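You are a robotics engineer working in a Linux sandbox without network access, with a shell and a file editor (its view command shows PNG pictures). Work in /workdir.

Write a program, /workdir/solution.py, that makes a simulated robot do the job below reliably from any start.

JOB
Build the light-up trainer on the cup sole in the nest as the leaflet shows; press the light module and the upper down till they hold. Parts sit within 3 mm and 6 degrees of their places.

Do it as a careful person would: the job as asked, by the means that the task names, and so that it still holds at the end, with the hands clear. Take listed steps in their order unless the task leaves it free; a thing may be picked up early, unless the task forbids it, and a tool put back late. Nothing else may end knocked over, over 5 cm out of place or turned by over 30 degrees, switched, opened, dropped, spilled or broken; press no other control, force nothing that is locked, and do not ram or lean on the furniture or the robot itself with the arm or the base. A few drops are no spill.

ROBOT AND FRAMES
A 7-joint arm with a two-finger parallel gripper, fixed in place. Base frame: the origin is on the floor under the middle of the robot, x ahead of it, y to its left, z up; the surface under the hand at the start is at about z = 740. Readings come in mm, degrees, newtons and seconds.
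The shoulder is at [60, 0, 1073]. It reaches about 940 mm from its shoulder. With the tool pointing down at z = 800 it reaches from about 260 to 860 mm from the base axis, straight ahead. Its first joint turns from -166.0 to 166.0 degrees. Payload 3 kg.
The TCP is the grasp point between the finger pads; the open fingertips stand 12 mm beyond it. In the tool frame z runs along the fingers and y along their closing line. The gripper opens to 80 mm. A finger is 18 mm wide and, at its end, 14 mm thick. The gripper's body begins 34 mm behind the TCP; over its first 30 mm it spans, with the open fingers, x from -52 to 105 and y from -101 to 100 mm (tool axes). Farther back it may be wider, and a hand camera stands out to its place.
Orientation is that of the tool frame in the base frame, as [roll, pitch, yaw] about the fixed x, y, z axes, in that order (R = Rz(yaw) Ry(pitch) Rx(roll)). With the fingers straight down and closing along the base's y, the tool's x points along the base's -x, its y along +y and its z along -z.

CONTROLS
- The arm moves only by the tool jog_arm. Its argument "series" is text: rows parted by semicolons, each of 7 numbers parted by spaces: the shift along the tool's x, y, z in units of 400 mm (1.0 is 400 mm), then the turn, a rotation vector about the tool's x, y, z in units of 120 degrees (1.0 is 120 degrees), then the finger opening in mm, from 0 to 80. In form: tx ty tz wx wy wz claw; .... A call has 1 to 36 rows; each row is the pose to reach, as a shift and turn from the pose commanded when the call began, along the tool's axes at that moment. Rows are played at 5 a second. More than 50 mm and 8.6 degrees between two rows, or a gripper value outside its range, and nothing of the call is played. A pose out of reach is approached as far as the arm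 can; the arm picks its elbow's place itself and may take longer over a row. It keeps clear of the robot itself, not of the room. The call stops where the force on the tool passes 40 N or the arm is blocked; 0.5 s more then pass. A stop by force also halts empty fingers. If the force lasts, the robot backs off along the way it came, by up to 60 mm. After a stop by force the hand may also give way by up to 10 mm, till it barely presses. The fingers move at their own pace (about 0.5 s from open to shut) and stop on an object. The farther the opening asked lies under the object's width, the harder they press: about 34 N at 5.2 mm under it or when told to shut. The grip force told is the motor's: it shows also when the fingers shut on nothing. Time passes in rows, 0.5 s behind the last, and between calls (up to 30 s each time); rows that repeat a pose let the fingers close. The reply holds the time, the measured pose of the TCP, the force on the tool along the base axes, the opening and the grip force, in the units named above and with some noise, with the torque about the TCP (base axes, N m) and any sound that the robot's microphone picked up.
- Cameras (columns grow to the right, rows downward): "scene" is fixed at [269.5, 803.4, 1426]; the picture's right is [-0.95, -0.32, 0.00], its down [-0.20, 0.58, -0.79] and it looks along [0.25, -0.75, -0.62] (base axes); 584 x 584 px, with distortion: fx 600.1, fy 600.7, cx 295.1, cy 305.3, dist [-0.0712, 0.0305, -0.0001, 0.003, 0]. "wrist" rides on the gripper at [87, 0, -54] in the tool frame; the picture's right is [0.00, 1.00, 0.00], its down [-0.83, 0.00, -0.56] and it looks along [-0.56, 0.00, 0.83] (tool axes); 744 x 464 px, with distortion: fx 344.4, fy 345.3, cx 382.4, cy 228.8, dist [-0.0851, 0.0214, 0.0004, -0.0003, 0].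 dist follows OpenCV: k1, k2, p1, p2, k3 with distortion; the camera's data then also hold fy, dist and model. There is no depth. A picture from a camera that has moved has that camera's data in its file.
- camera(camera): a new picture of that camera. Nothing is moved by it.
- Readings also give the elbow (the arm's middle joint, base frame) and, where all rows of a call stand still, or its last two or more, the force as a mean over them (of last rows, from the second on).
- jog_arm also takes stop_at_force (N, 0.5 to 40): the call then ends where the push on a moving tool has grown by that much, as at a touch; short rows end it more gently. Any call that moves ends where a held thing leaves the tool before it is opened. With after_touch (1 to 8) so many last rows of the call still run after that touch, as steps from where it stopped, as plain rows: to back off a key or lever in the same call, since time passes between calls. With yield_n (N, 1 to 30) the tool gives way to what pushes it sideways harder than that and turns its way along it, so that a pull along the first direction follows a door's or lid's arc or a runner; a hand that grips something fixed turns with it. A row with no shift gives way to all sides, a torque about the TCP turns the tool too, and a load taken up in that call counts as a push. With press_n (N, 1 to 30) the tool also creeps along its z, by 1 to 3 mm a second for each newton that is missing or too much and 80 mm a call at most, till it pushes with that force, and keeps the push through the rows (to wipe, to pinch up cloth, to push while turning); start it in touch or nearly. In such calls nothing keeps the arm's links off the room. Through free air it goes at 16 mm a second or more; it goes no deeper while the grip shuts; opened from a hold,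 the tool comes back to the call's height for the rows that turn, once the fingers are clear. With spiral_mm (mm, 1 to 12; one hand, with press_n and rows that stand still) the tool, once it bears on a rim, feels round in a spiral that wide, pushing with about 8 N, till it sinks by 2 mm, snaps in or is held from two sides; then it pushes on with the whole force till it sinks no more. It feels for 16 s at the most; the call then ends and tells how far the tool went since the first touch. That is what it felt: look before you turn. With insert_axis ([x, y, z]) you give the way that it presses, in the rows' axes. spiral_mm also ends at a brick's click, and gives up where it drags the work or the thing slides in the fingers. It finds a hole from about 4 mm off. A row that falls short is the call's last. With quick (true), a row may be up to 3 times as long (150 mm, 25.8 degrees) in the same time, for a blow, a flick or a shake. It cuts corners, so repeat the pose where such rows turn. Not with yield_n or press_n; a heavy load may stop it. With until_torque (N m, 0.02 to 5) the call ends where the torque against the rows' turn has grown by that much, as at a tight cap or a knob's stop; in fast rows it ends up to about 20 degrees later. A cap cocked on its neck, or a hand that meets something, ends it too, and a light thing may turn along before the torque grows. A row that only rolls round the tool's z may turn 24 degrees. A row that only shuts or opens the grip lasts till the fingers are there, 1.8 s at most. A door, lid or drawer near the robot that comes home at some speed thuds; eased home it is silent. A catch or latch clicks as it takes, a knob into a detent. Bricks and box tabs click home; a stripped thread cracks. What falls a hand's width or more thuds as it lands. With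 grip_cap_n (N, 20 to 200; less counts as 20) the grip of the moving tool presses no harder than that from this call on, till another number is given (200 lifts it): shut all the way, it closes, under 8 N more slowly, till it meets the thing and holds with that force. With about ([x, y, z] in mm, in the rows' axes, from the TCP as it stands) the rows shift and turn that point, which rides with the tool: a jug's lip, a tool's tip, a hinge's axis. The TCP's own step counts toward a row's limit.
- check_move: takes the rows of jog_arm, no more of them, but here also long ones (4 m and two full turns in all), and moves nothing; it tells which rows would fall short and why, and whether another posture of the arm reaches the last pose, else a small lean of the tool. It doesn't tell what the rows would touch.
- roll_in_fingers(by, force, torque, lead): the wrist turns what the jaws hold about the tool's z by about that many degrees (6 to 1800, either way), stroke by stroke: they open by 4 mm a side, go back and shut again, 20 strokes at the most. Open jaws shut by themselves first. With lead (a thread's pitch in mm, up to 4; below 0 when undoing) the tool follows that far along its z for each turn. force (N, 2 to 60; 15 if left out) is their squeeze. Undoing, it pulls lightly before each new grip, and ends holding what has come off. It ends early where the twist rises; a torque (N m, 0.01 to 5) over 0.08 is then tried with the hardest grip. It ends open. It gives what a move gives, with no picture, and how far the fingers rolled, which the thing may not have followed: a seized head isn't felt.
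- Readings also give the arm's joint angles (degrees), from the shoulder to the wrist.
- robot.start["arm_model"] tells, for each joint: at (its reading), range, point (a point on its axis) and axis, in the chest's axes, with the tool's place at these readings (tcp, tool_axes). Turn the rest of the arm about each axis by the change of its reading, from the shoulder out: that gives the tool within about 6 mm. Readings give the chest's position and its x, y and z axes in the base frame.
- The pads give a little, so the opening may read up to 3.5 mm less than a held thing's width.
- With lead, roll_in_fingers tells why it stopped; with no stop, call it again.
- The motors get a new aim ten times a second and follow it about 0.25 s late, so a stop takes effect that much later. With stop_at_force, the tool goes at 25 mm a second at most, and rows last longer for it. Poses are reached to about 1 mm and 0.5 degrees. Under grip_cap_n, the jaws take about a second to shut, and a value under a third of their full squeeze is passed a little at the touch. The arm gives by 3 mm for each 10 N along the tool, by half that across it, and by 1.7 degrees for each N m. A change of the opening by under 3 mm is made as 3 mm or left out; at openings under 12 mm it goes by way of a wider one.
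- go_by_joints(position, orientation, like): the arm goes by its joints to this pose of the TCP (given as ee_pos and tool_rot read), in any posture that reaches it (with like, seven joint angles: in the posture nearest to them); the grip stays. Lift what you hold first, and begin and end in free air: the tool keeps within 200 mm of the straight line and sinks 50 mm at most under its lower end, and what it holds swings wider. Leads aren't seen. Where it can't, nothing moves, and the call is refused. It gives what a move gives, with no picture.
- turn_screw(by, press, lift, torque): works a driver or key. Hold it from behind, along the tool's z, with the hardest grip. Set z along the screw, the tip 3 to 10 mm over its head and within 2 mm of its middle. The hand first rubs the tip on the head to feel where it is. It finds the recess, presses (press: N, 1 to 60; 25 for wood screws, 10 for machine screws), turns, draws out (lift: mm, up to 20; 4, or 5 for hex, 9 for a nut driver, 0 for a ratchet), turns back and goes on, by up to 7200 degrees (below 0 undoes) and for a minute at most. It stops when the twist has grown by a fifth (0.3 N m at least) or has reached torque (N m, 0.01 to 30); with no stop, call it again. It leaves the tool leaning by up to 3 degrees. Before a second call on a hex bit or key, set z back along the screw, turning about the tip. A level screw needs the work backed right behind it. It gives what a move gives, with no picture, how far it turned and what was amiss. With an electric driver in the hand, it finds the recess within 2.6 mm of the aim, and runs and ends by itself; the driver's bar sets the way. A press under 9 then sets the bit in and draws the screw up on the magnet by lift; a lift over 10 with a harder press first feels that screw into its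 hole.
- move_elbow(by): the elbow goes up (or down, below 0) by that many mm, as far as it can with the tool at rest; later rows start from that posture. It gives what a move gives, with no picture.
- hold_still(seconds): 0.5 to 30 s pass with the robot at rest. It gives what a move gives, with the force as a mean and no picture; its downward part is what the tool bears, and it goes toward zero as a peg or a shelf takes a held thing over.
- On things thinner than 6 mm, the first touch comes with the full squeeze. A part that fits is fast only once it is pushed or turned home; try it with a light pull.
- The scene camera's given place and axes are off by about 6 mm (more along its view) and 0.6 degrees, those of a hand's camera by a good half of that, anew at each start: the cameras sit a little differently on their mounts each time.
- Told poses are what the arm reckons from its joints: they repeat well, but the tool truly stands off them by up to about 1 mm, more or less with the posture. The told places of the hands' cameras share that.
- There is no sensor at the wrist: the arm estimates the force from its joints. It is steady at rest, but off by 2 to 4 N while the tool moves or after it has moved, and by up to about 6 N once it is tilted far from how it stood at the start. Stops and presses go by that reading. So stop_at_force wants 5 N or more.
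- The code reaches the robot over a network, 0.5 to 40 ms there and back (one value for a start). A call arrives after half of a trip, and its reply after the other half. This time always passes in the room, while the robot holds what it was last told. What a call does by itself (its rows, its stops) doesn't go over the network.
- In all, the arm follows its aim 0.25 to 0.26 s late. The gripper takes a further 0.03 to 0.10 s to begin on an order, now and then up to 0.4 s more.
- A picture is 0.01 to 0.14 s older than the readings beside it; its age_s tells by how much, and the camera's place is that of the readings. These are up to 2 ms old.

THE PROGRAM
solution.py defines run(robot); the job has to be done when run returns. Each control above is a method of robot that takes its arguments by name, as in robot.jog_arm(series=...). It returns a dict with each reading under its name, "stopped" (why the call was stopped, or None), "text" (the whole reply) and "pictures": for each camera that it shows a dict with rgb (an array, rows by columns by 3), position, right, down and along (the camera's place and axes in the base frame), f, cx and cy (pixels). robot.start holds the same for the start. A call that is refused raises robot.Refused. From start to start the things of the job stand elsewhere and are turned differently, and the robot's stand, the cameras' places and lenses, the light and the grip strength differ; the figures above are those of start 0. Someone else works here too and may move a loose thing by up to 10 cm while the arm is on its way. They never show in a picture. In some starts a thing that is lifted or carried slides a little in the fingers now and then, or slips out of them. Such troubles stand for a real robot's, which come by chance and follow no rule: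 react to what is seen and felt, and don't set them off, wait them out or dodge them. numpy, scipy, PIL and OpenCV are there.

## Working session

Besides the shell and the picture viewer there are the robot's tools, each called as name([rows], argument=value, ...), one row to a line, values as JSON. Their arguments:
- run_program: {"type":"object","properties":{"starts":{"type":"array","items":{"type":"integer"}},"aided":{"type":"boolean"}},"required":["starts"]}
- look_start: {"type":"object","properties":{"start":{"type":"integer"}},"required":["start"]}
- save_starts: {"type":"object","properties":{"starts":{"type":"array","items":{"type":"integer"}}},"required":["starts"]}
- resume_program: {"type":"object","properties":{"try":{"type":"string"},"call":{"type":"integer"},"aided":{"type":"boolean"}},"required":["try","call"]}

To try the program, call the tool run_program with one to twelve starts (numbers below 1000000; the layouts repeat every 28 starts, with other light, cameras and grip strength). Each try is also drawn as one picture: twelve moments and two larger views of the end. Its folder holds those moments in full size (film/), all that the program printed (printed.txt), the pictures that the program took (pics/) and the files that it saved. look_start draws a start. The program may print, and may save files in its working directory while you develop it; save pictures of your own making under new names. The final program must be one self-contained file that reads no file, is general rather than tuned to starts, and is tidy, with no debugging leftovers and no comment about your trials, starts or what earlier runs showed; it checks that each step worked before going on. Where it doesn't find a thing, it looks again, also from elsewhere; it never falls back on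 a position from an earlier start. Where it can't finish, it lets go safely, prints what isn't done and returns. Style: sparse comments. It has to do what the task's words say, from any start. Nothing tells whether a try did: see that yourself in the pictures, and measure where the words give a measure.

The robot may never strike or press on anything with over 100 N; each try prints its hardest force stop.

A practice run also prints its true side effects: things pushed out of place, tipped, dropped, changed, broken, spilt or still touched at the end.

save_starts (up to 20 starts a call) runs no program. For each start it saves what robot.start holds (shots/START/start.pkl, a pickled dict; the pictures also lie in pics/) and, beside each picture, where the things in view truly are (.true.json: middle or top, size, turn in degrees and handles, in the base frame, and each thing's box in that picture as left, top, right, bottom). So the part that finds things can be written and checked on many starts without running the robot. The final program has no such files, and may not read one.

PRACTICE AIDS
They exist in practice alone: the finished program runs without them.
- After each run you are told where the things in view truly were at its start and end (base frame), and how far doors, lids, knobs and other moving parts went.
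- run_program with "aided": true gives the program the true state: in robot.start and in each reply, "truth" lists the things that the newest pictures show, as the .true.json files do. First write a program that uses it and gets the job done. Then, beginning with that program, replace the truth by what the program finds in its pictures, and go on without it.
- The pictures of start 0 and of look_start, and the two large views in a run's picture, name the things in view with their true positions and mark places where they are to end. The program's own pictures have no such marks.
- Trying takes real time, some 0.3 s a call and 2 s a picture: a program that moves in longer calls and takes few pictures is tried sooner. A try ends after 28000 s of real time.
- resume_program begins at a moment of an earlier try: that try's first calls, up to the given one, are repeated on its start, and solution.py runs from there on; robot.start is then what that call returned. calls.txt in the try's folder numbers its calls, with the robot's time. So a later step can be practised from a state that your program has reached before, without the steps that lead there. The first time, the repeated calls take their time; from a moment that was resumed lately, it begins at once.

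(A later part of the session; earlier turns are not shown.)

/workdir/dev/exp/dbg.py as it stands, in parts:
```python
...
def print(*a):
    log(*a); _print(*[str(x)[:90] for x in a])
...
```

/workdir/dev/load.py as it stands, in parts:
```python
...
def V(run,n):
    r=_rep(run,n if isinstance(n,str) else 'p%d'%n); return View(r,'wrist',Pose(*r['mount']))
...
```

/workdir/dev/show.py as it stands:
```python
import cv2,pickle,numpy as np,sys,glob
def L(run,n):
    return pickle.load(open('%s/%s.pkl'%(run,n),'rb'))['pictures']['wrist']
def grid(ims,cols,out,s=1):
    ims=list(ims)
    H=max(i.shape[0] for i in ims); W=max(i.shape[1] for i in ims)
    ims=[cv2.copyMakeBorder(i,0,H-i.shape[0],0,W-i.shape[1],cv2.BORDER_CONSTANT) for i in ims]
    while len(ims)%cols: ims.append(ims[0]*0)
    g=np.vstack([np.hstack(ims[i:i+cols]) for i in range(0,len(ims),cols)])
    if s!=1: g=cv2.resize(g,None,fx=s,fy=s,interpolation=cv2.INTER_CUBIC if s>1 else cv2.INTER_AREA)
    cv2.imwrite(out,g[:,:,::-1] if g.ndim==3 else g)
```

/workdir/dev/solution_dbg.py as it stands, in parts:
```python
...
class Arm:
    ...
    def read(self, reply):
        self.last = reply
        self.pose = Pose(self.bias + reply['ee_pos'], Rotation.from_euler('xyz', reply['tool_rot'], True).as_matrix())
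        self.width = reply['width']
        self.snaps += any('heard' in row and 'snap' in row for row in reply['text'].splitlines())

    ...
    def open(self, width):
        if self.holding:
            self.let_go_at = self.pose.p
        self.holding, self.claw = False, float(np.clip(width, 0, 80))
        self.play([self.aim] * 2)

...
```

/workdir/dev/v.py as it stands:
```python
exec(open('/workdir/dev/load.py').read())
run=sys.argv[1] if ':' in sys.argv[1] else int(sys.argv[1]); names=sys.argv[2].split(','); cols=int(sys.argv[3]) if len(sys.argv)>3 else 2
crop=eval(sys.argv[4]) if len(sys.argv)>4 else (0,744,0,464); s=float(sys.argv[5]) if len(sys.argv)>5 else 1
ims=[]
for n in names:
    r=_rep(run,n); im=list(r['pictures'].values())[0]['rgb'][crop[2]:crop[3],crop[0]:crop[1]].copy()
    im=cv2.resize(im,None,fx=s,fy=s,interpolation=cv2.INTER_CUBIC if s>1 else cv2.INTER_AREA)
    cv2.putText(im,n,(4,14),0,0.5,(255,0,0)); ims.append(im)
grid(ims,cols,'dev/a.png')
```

```bash
cd /workdir; for s in 0 1 3 6 12 22; do echo "== $s"; grep -A1 "Trouble" runs/027_start$s/printed.txt | grep -v '^--' | cut -c1-150 | paste - - | grep -v "cannot be taken\|no place to look" | cut -c1-200 | head -12; done; grep -h "lower" runs/027_start*/printed.txt | awk '{print $NF}' | sort -n | tr '\n' ' '
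```

```text
== 0
Trouble: the part left the fingers	  159 p25   at (301.2 52.0 66.9 | 179.7 -0.2 62.7) 10.9 stopped in row 7: the held thing left the tool; the commanded pose is now the measured one [('
Trouble: the light bar has been moved	  279 p41   at (172.7 -21.7 39.6 | 179.9 -0.2 176.0) 24.0 None [('heel ', -88, 1, 1, 54, 0), ('heel ', -63, 16, 1, -23, 0), ('heel ', -63, -15, 1, -94
Trouble: the light bar has been moved	  283 p43   at (171.5 -21.4 40.0 | 180.0 -0.2 176.0) 24.0 None [('heel ', -88, 1, 1, 54, 0), ('heel ', -63, 16, 1, -23, 0), ('heel ', -63, -15, 1, -94
Trouble: the light bar has been moved	  288 p45   at (172.0 -21.4 39.9 | -179.8 -0.1 175.8) 24.0 None [('heel ', -88, 1, 1, 54, 0), ('heel ', -63, 16, 1, -23, 0), ('heel ', -63, -15, 1, -9
Trouble: the part left the fingers	  376 p56   at (291.6 -75.2 66.4 | -179.7 0.2 -141.5) 18.9 stopped in row 7: the held thing left the tool; the commanded pose is now the measured one 
== 1
Trouble: the heel pod does not sit right	  102 p19   at (-1.0 27.1 104.5 | -179.7 -26.0 -90.0) 17.6 None [('heel ', 0, 29, 88, 33, 6), ('cup s', 1, 0, 5, 0, 0)]
Trouble: the fingers missed the heel pod	  139 p24   at (-5.1 159.9 46.3 | -179.8 -0.1 -78.6) 36.4 None [('cup s', 1, 0, 5, 0, 0)]
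Trouble: the heel pod has been moved	  268 p39   at (171.4 23.7 45.0 | 179.9 14.9 -1.1) 36.0 None [('heel ', -88, 0, 1, -168, 0), ('heel ', -62, 15, 1, 162, 0), ('cup s', 1, 1, 5, 0, 0)]
== 3
Trouble: the part left the fingers	  244 p35   at (399.7 -196.1 67.6 | 180.0 -0.1 -146.1) 20.7 stopped in row 3: the held thing left the tool; the commanded pose is now the measured one
== 6
Trouble: the light bar does not sit right	  247 p34   at (0.0 27.1 104.6 | -179.9 -26.1 -90.1) 0.0 None [('light', -27, 27, 4, 179, 26), ('cup s', 0, 1, 5, 0, 0)]
Trouble: the part left the fingers	  304 p42   at (-42.9 -155.4 29.5 | -179.9 -0.1 -123.0) 13.2 None [('light', -27, 27, 5, -178, 15), ('cup s', 2, 1, 5, 0, 0)]
Trouble: the arm was stopped: stopped in row 3: the force on the tool passed its limit at 42 N (the readings are from after the stop); the commanded p	  347 p49   at (-26.6 24.0 30.9 | -179.9 -0.5 89.
Trouble: the light bar does not sit right	  399 p55   at (0.0 -27.8 105.0 | -179.9 -26.2 90.0) 0.0 None [('light', -27, 27, -6, -179, 0), ('light', -24, -7, 15, 170, 52), ('cup s', -1, -33, 17
== 12
Trouble: the heel pod does not sit right	  104 p19   at (-0.4 27.2 104.7 | -179.9 -26.1 -89.9) 17.3 None [('heel ', -1, 33, 89, 108, 12), ('cup s', -7, 2, 12, -1, 4)]
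Trouble: the heel pod does not go in	  271 p26   at (-75.4 0.1 28.7 | -179.7 0.2 0.4) 17.7 None [('heel ', -79, 0, 44, -83, 1), ('cup s', -7, 2, 12, -1, 4)]
Trouble: the heel pod does not go in	  434 p30   at (-68.5 -0.4 27.2 | 179.9 -0.1 0.1) 18.0 None [('heel ', -80, 0, 44, -51, 0), ('cup s', -13, 2, 13, -3, 7)]
Trouble: the arm was stopped: stopped in row 3: the force on the tool passed its limit at 40 N (the readings are from after the stop); the commanded p	  472 p34   at (-74.7 -1.3 36.3 | 179.1 -0.1 0.4)
Trouble: the arm was stopped: stopped in row 3: the force on the tool passed its limit at 44 N (the readings are from after the stop); the commanded p	  514 p38   at (-78.1 1.6 37.0 | 179.9 0.0 -179.9
Trouble: the arm was stopped: stopped in row 3: the force on the tool passed its limit at 40 N (the readings are from after the stop); the commanded p	  597 p42   at (-80.3 3.7 30.7 | -179.9 0.1 180.0
Trouble: the arm was stopped: stopped in row 3: the force on the tool passed its limit at 40 N (the readings are from after the stop); the commanded p	  635 p46   at (-75.3 0.6 32.4 | -179.5 0.3 0.1) 
Trouble: the arm was stopped: stopped in row 3: the force on the tool passed its limit at 41 N (the readings are from after the stop); the commanded p	  669 p50   at (-78.2 2.0 31.7 | -179.8 -0.2 -0.1
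Trouble: the arm was stopped: stopped in row 3: the force on the tool passed its limit at 40 N (the readings are from after the stop); the commanded p	  700 p54   at (-75.8 0.6 32.7 | 179.2 -0.1 0.1) 
== 22
2.52 3.2 3.32 3.37 3.4 3.55 3.58 3.61 3.65 3.77 3.8 4.01 4.06 4.09 4.24 4.24 4.26 4.32 4.32 4.46 5.84 5.84 6.13 6.43 7.45 7.53 7.58 7.61 7.72 7.82 7.9 7.92 8.01 8.06 8.15 8.19 8.27 8.29 8.29 8.39 8.42 8.42 8.46 8.52 8.65 8.88 9.42 9.55 10.07 10.28 10.73 13.82 13.92 14.02 16.62 16.7 16.7 16.8 16.9 17.0 17.0 17.02 17.02 17.1 17.1 17.1 17.12 17.22 17.22 17.3 17.32 17.32 17.42 17.5 17.52 17.9 18.0 20.6 20.8 21.2 119.8 120.08 
```

```bash
cd /workdir; python dev/v.py 27:0 p40,p41,p45,p47 2
```

```text
(no output)
```

View /workdir/dev/a.png

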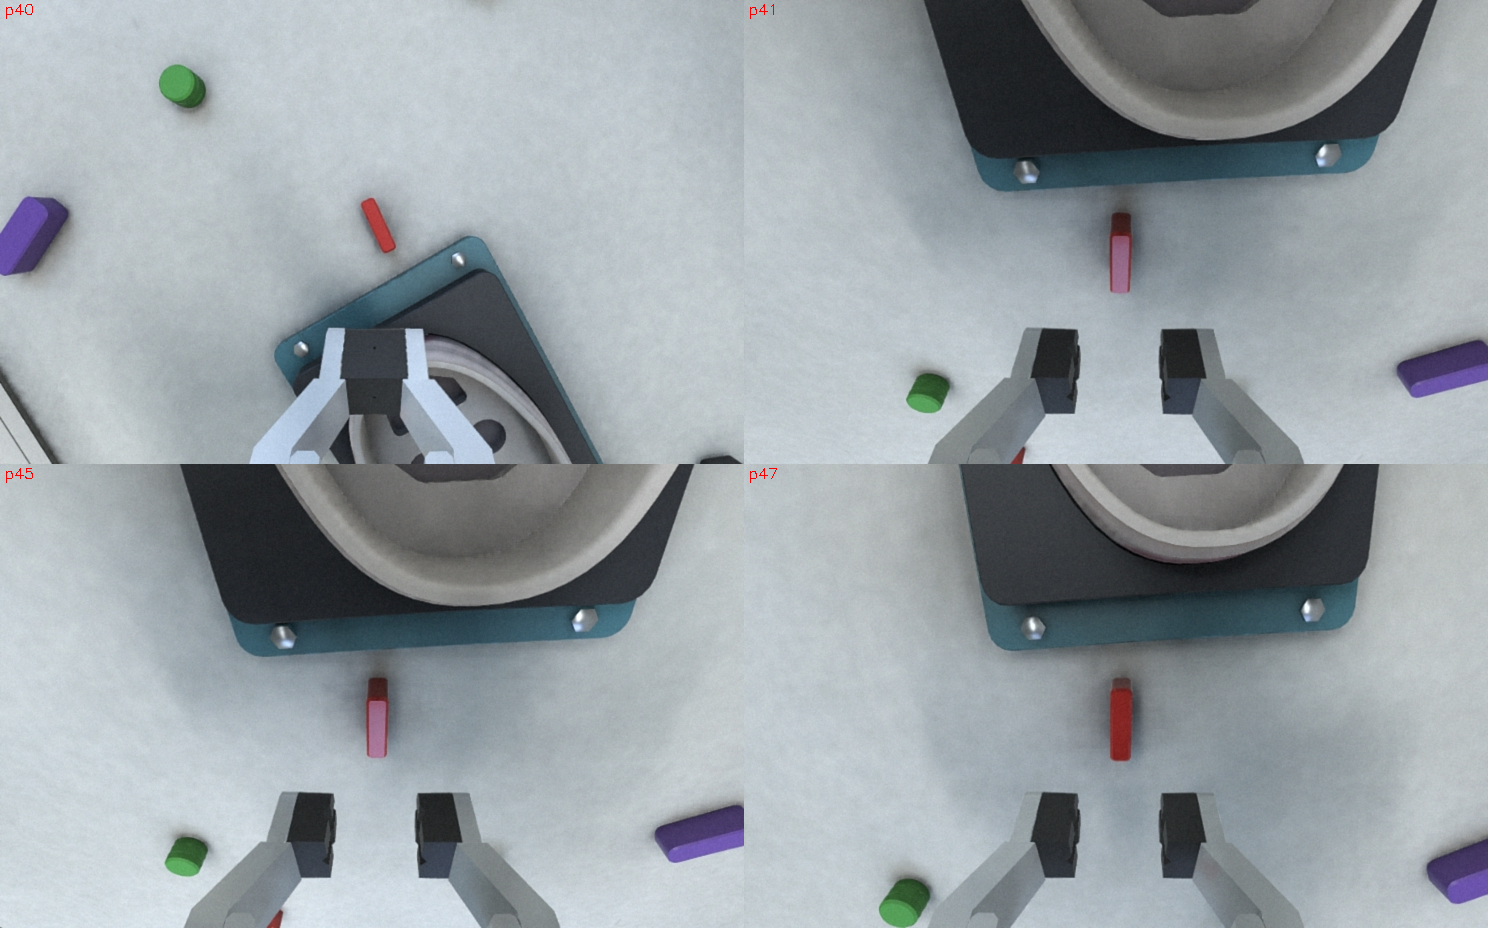

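```bash
cd /workdir; python - <<'E'
exec(open('/workdir/dev/load.py').read())
for n in (41,45):
    v=V('27:0',n); print([(round(float(v.hue[r,377])),round(float(v.sat[r,377]),2),round(float(v.grey[r,377]),2)) for r in range(215,296,10)])
v=V('27:0',103); print([(round(float(v.hue[r,380])),round(float(v.sat[r,380]),2)) for r in range(160,225,8)])
E
grep -h "last look" runs/027_start*/printed.txt | cut -d' ' -f1-30 | sed 's/.*last look//' | sed 's/(.*)//' | sort | awk '{print}' | cut -c1-60 | paste - - - | column -t -s$'\t' | head -40; sed -n 28,75p runs/027_start6/printed.txt | cut -c1-260
```

```text
[(3, 0.56, 0.18), (5, 0.54, 0.22), (354, 0.59, 0.33), (333, 0.37, 0.64), (327, 0.33, 0.69), (325, 0.32, 0.71), (325, 0.31, 0.73), (328, 0.32, 0.76), (248, 0.04, 0.85)]
[(4, 0.49, 0.2), (4, 0.51, 0.23), (356, 0.69, 0.25), (332, 0.36, 0.66), (328, 0.32, 0.69), (327, 0.32, 0.71), (328, 0.32, 0.74), (329, 0.32, 0.74), (297, 0.04, 0.89)]
[(35, 0.37), (326, 0.33), (325, 0.33), (324, 0.33), (328, 0.32), (329, 0.34), (320, 0.28), (237, 0.18), (241, 0.16)]
  223 p33 hover light bar slide [-2.04  0.    2.5 ] -4.3 0.94 28.7 23.7
  235 p33 lower [0. 0.] [0.05 0.26 2.8 ] tip 9.55
  243 p33 felt [-27.   22.    8.4] 3.25
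  247 p34 sits light bar (-1.3 1.9 0.0 | 0.0 0.0 -0.1) 0.53 0.93 [('light', -27, 27, 4, 179, 26), ('cup s', 0, 1, 5, 0, 0)]
Trouble: the light bar does not sit right
  247 p34   at (0.0 27.1 104.6 | -179.9 -26.1 -90.1) 0.0 None [('light', -27, 27, 4, 179, 26), ('cup s', 0, 1, 5, 0, 0)]
  259 p37 strays [((358.2 605.9 755.3 | 79.1 0.9 135.1), 0.66), ((358.2 605.9 755.3 | 79.3 0.7 135.1), 0.66), ((362.1 607.5 743.9 | 60.4 -11.1 140.0), 0.52)]
  259 p37 search light bar ((-27.9 22.6 -6.1 | 79.1 0.9 180.0), array([-27.88,  29.95,  -4.7 ]), False) [('light', -27, 27, 4, 179, 26), ('cup s', 0, 1, 5, 0, 0)]
Trouble: the light bar cannot be taken where it lies
  259 p37   at (-28.9 18.2 123.0 | 180.0 -16.7 68.5) 0.0 None [('light', -27, 27, 4, 179, 26), ('cup s', 0, 1, 5, 0, 0)]
  274 p40 strays [((367.6 613.9 756.2 | -52.7 4.1 134.5), 0.6), ((358.8 604.9 754.8 | 75.4 0.1 134.3), 0.5)]
  274 p40 search light bar ((-26.8 34.9 -5.2 | -52.7 4.1 179.4), array([-27.23,  28.91,  -0.64]), False) [('light', -27, 27, 4, 179, 26), ('cup s', 0, 1, 5, 0, 0)]
  274 p40 shift light bar [ 63. 682. 774.  99.   0.  -0.] [ 72. 516. 761. -60.  -0.  -0.]
  284 p41 last look light bar (0.1 -0.2 -0.3 | -0.3 -2.9 2.2) [0.44 1.   0.33] opening 31.6
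  295 p42 gripped 24.4 held (-0.2 0.0 0.2 | 0.0 0.0 0.0) seen (-0.2 -0.0 0.2 | 0.0 0.0 0.0) 0.0 N 29.3
Trouble: the part left the fingers
  304 p42   at (-42.9 -155.4 29.5 | -179.9 -0.1 -123.0) 13.2 None [('light', -27, 27, 5, -178, 15), ('cup s', 2, 1, 5, 0, 0)]
  315 p45 strays [((295.9 546.5 773.0 | 29.8 -41.3 -86.2), 0.15)]
  315 p45 search light bar None [('light', -24, 0, 15, 169, 50), ('cup s', -1, -26, 17, -10, 0)]
  319 p46 examine light bar [((475.7 267.6 740.0 | 0.0 0.0 61.8), 0.71)]
  323 p47 last look light bar (-0.5 -0.6 0.0 | 0.0 0.0 0.3) [0.88 1.   0.75] opening 46.0
  332 p48 gripped 28.7 held (-0.4 0.0 0.0 | 0.0 0.0 0.0) seen (-0.4 -0.0 0.0 | -0.0 -1.6 0.0) 0.91 N 28.8
  339 p49 hover light bar slide [0.   0.   0.15] -0.2 0.86 28.7 28.9
Trouble: the arm was stopped: stopped in row 3: the force on the tool passed its limit at 42 N (the readings are from after the stop); the commanded pose is now the measured one
  347 p49   at (-26.6 24.0 30.9 | -179.9 -0.5 89.8) 28.7 stopped in row 3: the force on the tool passed its limit at 42 N (the readings are from after the stop); the commanded pose is now the measured one [('light', -27, 28, 44, 179, 0), ('light', -24, 0, 15, 
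  362 p50 examine light bar []
  367 p51 examine light bar [((228.9 492.5 740.0 | 0.0 0.0 134.9), 0.97)]
  372 p52 last look light bar (-0.1 -0.4 0.0 | 0.0 0.0 -1.0) [0.95 1.   0.63] opening 46.0
  378 p53 gripped 29.0 held (0.2 0.0 -0.3 | 0.0 0.0 0.0) seen (-0.0 -0.0 -0.0 | 0.0 -2.5 -0.0) 0.85 N 23.5
  383 p54 hover light bar slide [ 0.53 -0.   -0.78] 0.8 0.62 29.0 23.8
  388 p54 lower [0. 0.] [ 0.13  0.2  -1.81] tip 2.52
  395 p54 felt [-27.   22.    8.4] -2.98
  399 p55 sits light bar (1.0 0.3 0.0 | 0.0 0.0 1.1) 0.62 1.0 [('light', -27, 27, -6, -179, 0), ('light', -24, -7, 15, 170, 52), ('cup s', -1, -33, 17, -10, 0)]
Trouble: the light bar does not sit right
  399 p55   at (0.0 -27.8 105.0 | -179.9 -26.2 90.0) 0.0 None [('light', -27, 27, -6, -179, 0), ('light', -24, -7, 15, 170, 52), ('cup s', -1, -33, 17, -10, 0)]
  412 p58 strays [((335.1 579.0 775.1 | 42.7 -8.5 122.7), 0.63), ((358.5 608.6 754.5 | 5.7 -26.8 134.3), 0.71), ((342.4 576.3 742.7 | -52.3 3.9 -53.9), 0.45), ((357.8 593.0 779.9 | 59.6 -1.3 132.0), 0.26)]
  412 p58 search light bar ((-29.5 24.7 -6.9 | 5.7 -26.8 179.2), array([-26.11,  25.38,  -0.24]), False) [('light', -27, 27, -6, -179, 0), ('light', -24, -7, 15, 170, 52), ('cup s', -1, -33, 17, -10, 0)]
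Trouble: the light bar cannot be taken where it lies
  412 p58   at (-24.6 25.7 123.5 | -179.9 -16.7 -121.3) 0.0 None [('light', -27, 27, -6, -179, 0), ('light', -24, -7, 15, 170, 52), ('cup s', -1, -33, 17, -10, 0)]
  426 p61 strays [((335.6 579.5 776.5 | -37.9 7.2 -53.8), 0.7), ((362.5 608.9 750.9 | -10.0 0.2 136.1), 0.86), ((355.9 597.3 806.9 | -68.8 -73.9 -157.4), 0.52), ((337.2 578.7 753.4 | 66.8 -11.2 127.6), 0.46)]
  426 p61 search light bar ((-26.9 27.8 -10.5 | -10.0 0.2 -179.0), array([-26.87,  26.46,  -3.15]), False) [('light', -27, 27, -6, -179, 0), ('light', -24, -7, 15, 170, 52), ('cup s', -1, -33, 17, -10, 0)]
Trouble: the light bar cannot be taken where it lies
  426 p61   at (-27.9 20.4 124.0 | -179.9 -16.7 68.3) 0.0 None [('light', -27, 27, -6, -179, 0), ('light', -24, -7, 15, 170, 52), ('cup s', -1, -33, 17, -10, 0)]
  441 p64 strays [((335.0 579.2 775.5 | 41.2 -10.4 123.0), 0.61), ((361.8 607.7 750.4 | 5.0 -1.0 -44.0), 0.79), ((359.8 593.6 785.0 | 68.7 10.4 137.0), 0.31), ((343.5 582.0 736.2 | -23.3 5.0 -53.1), 0.32)]
  441 p64 search light bar ((-26.6 26.4 -11.0 | 5.0 -1.0 0.9), array([-26.71,  25.76,  -3.54]), False) [('light', -27, 27, -6, -179, 0), ('light', -24, -7, 15, 170, 52), ('cup s', -1, -33, 17, -10, 0)]
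Trouble: the light bar cannot be taken where it lies
  441 p64   at (-24.5 30.9 124.5 | -180.0 -17.3 -121.4) 0.0 None [('light', -27, 27, -6, -179, 0), ('light', -24, -7, 15, 170, 52), ('cup s', -1, -33, 17, -10, 0)]
  457 p67 strays [((335.6 579.5 775.7 | -35.5 8.6 -53.5), 0.7), ((362.5 608.9 750.5 | -10.1 0.0 136.0), 0.86), ((355.9 597.4 806.1 | -67.0 -73.4 -159.8), 0.52), ((337.3 578.6 752.7 | -63.4 10.6 -52.5), 0.46)]bash: column: command not found
```

```bash
cd /workdir; python dev/v.py 27:6 p34,p35,p36,p37,p38,p39,p40,p41 4 "(250,500,120,340)" 1.8
```

```text
(no output)
```

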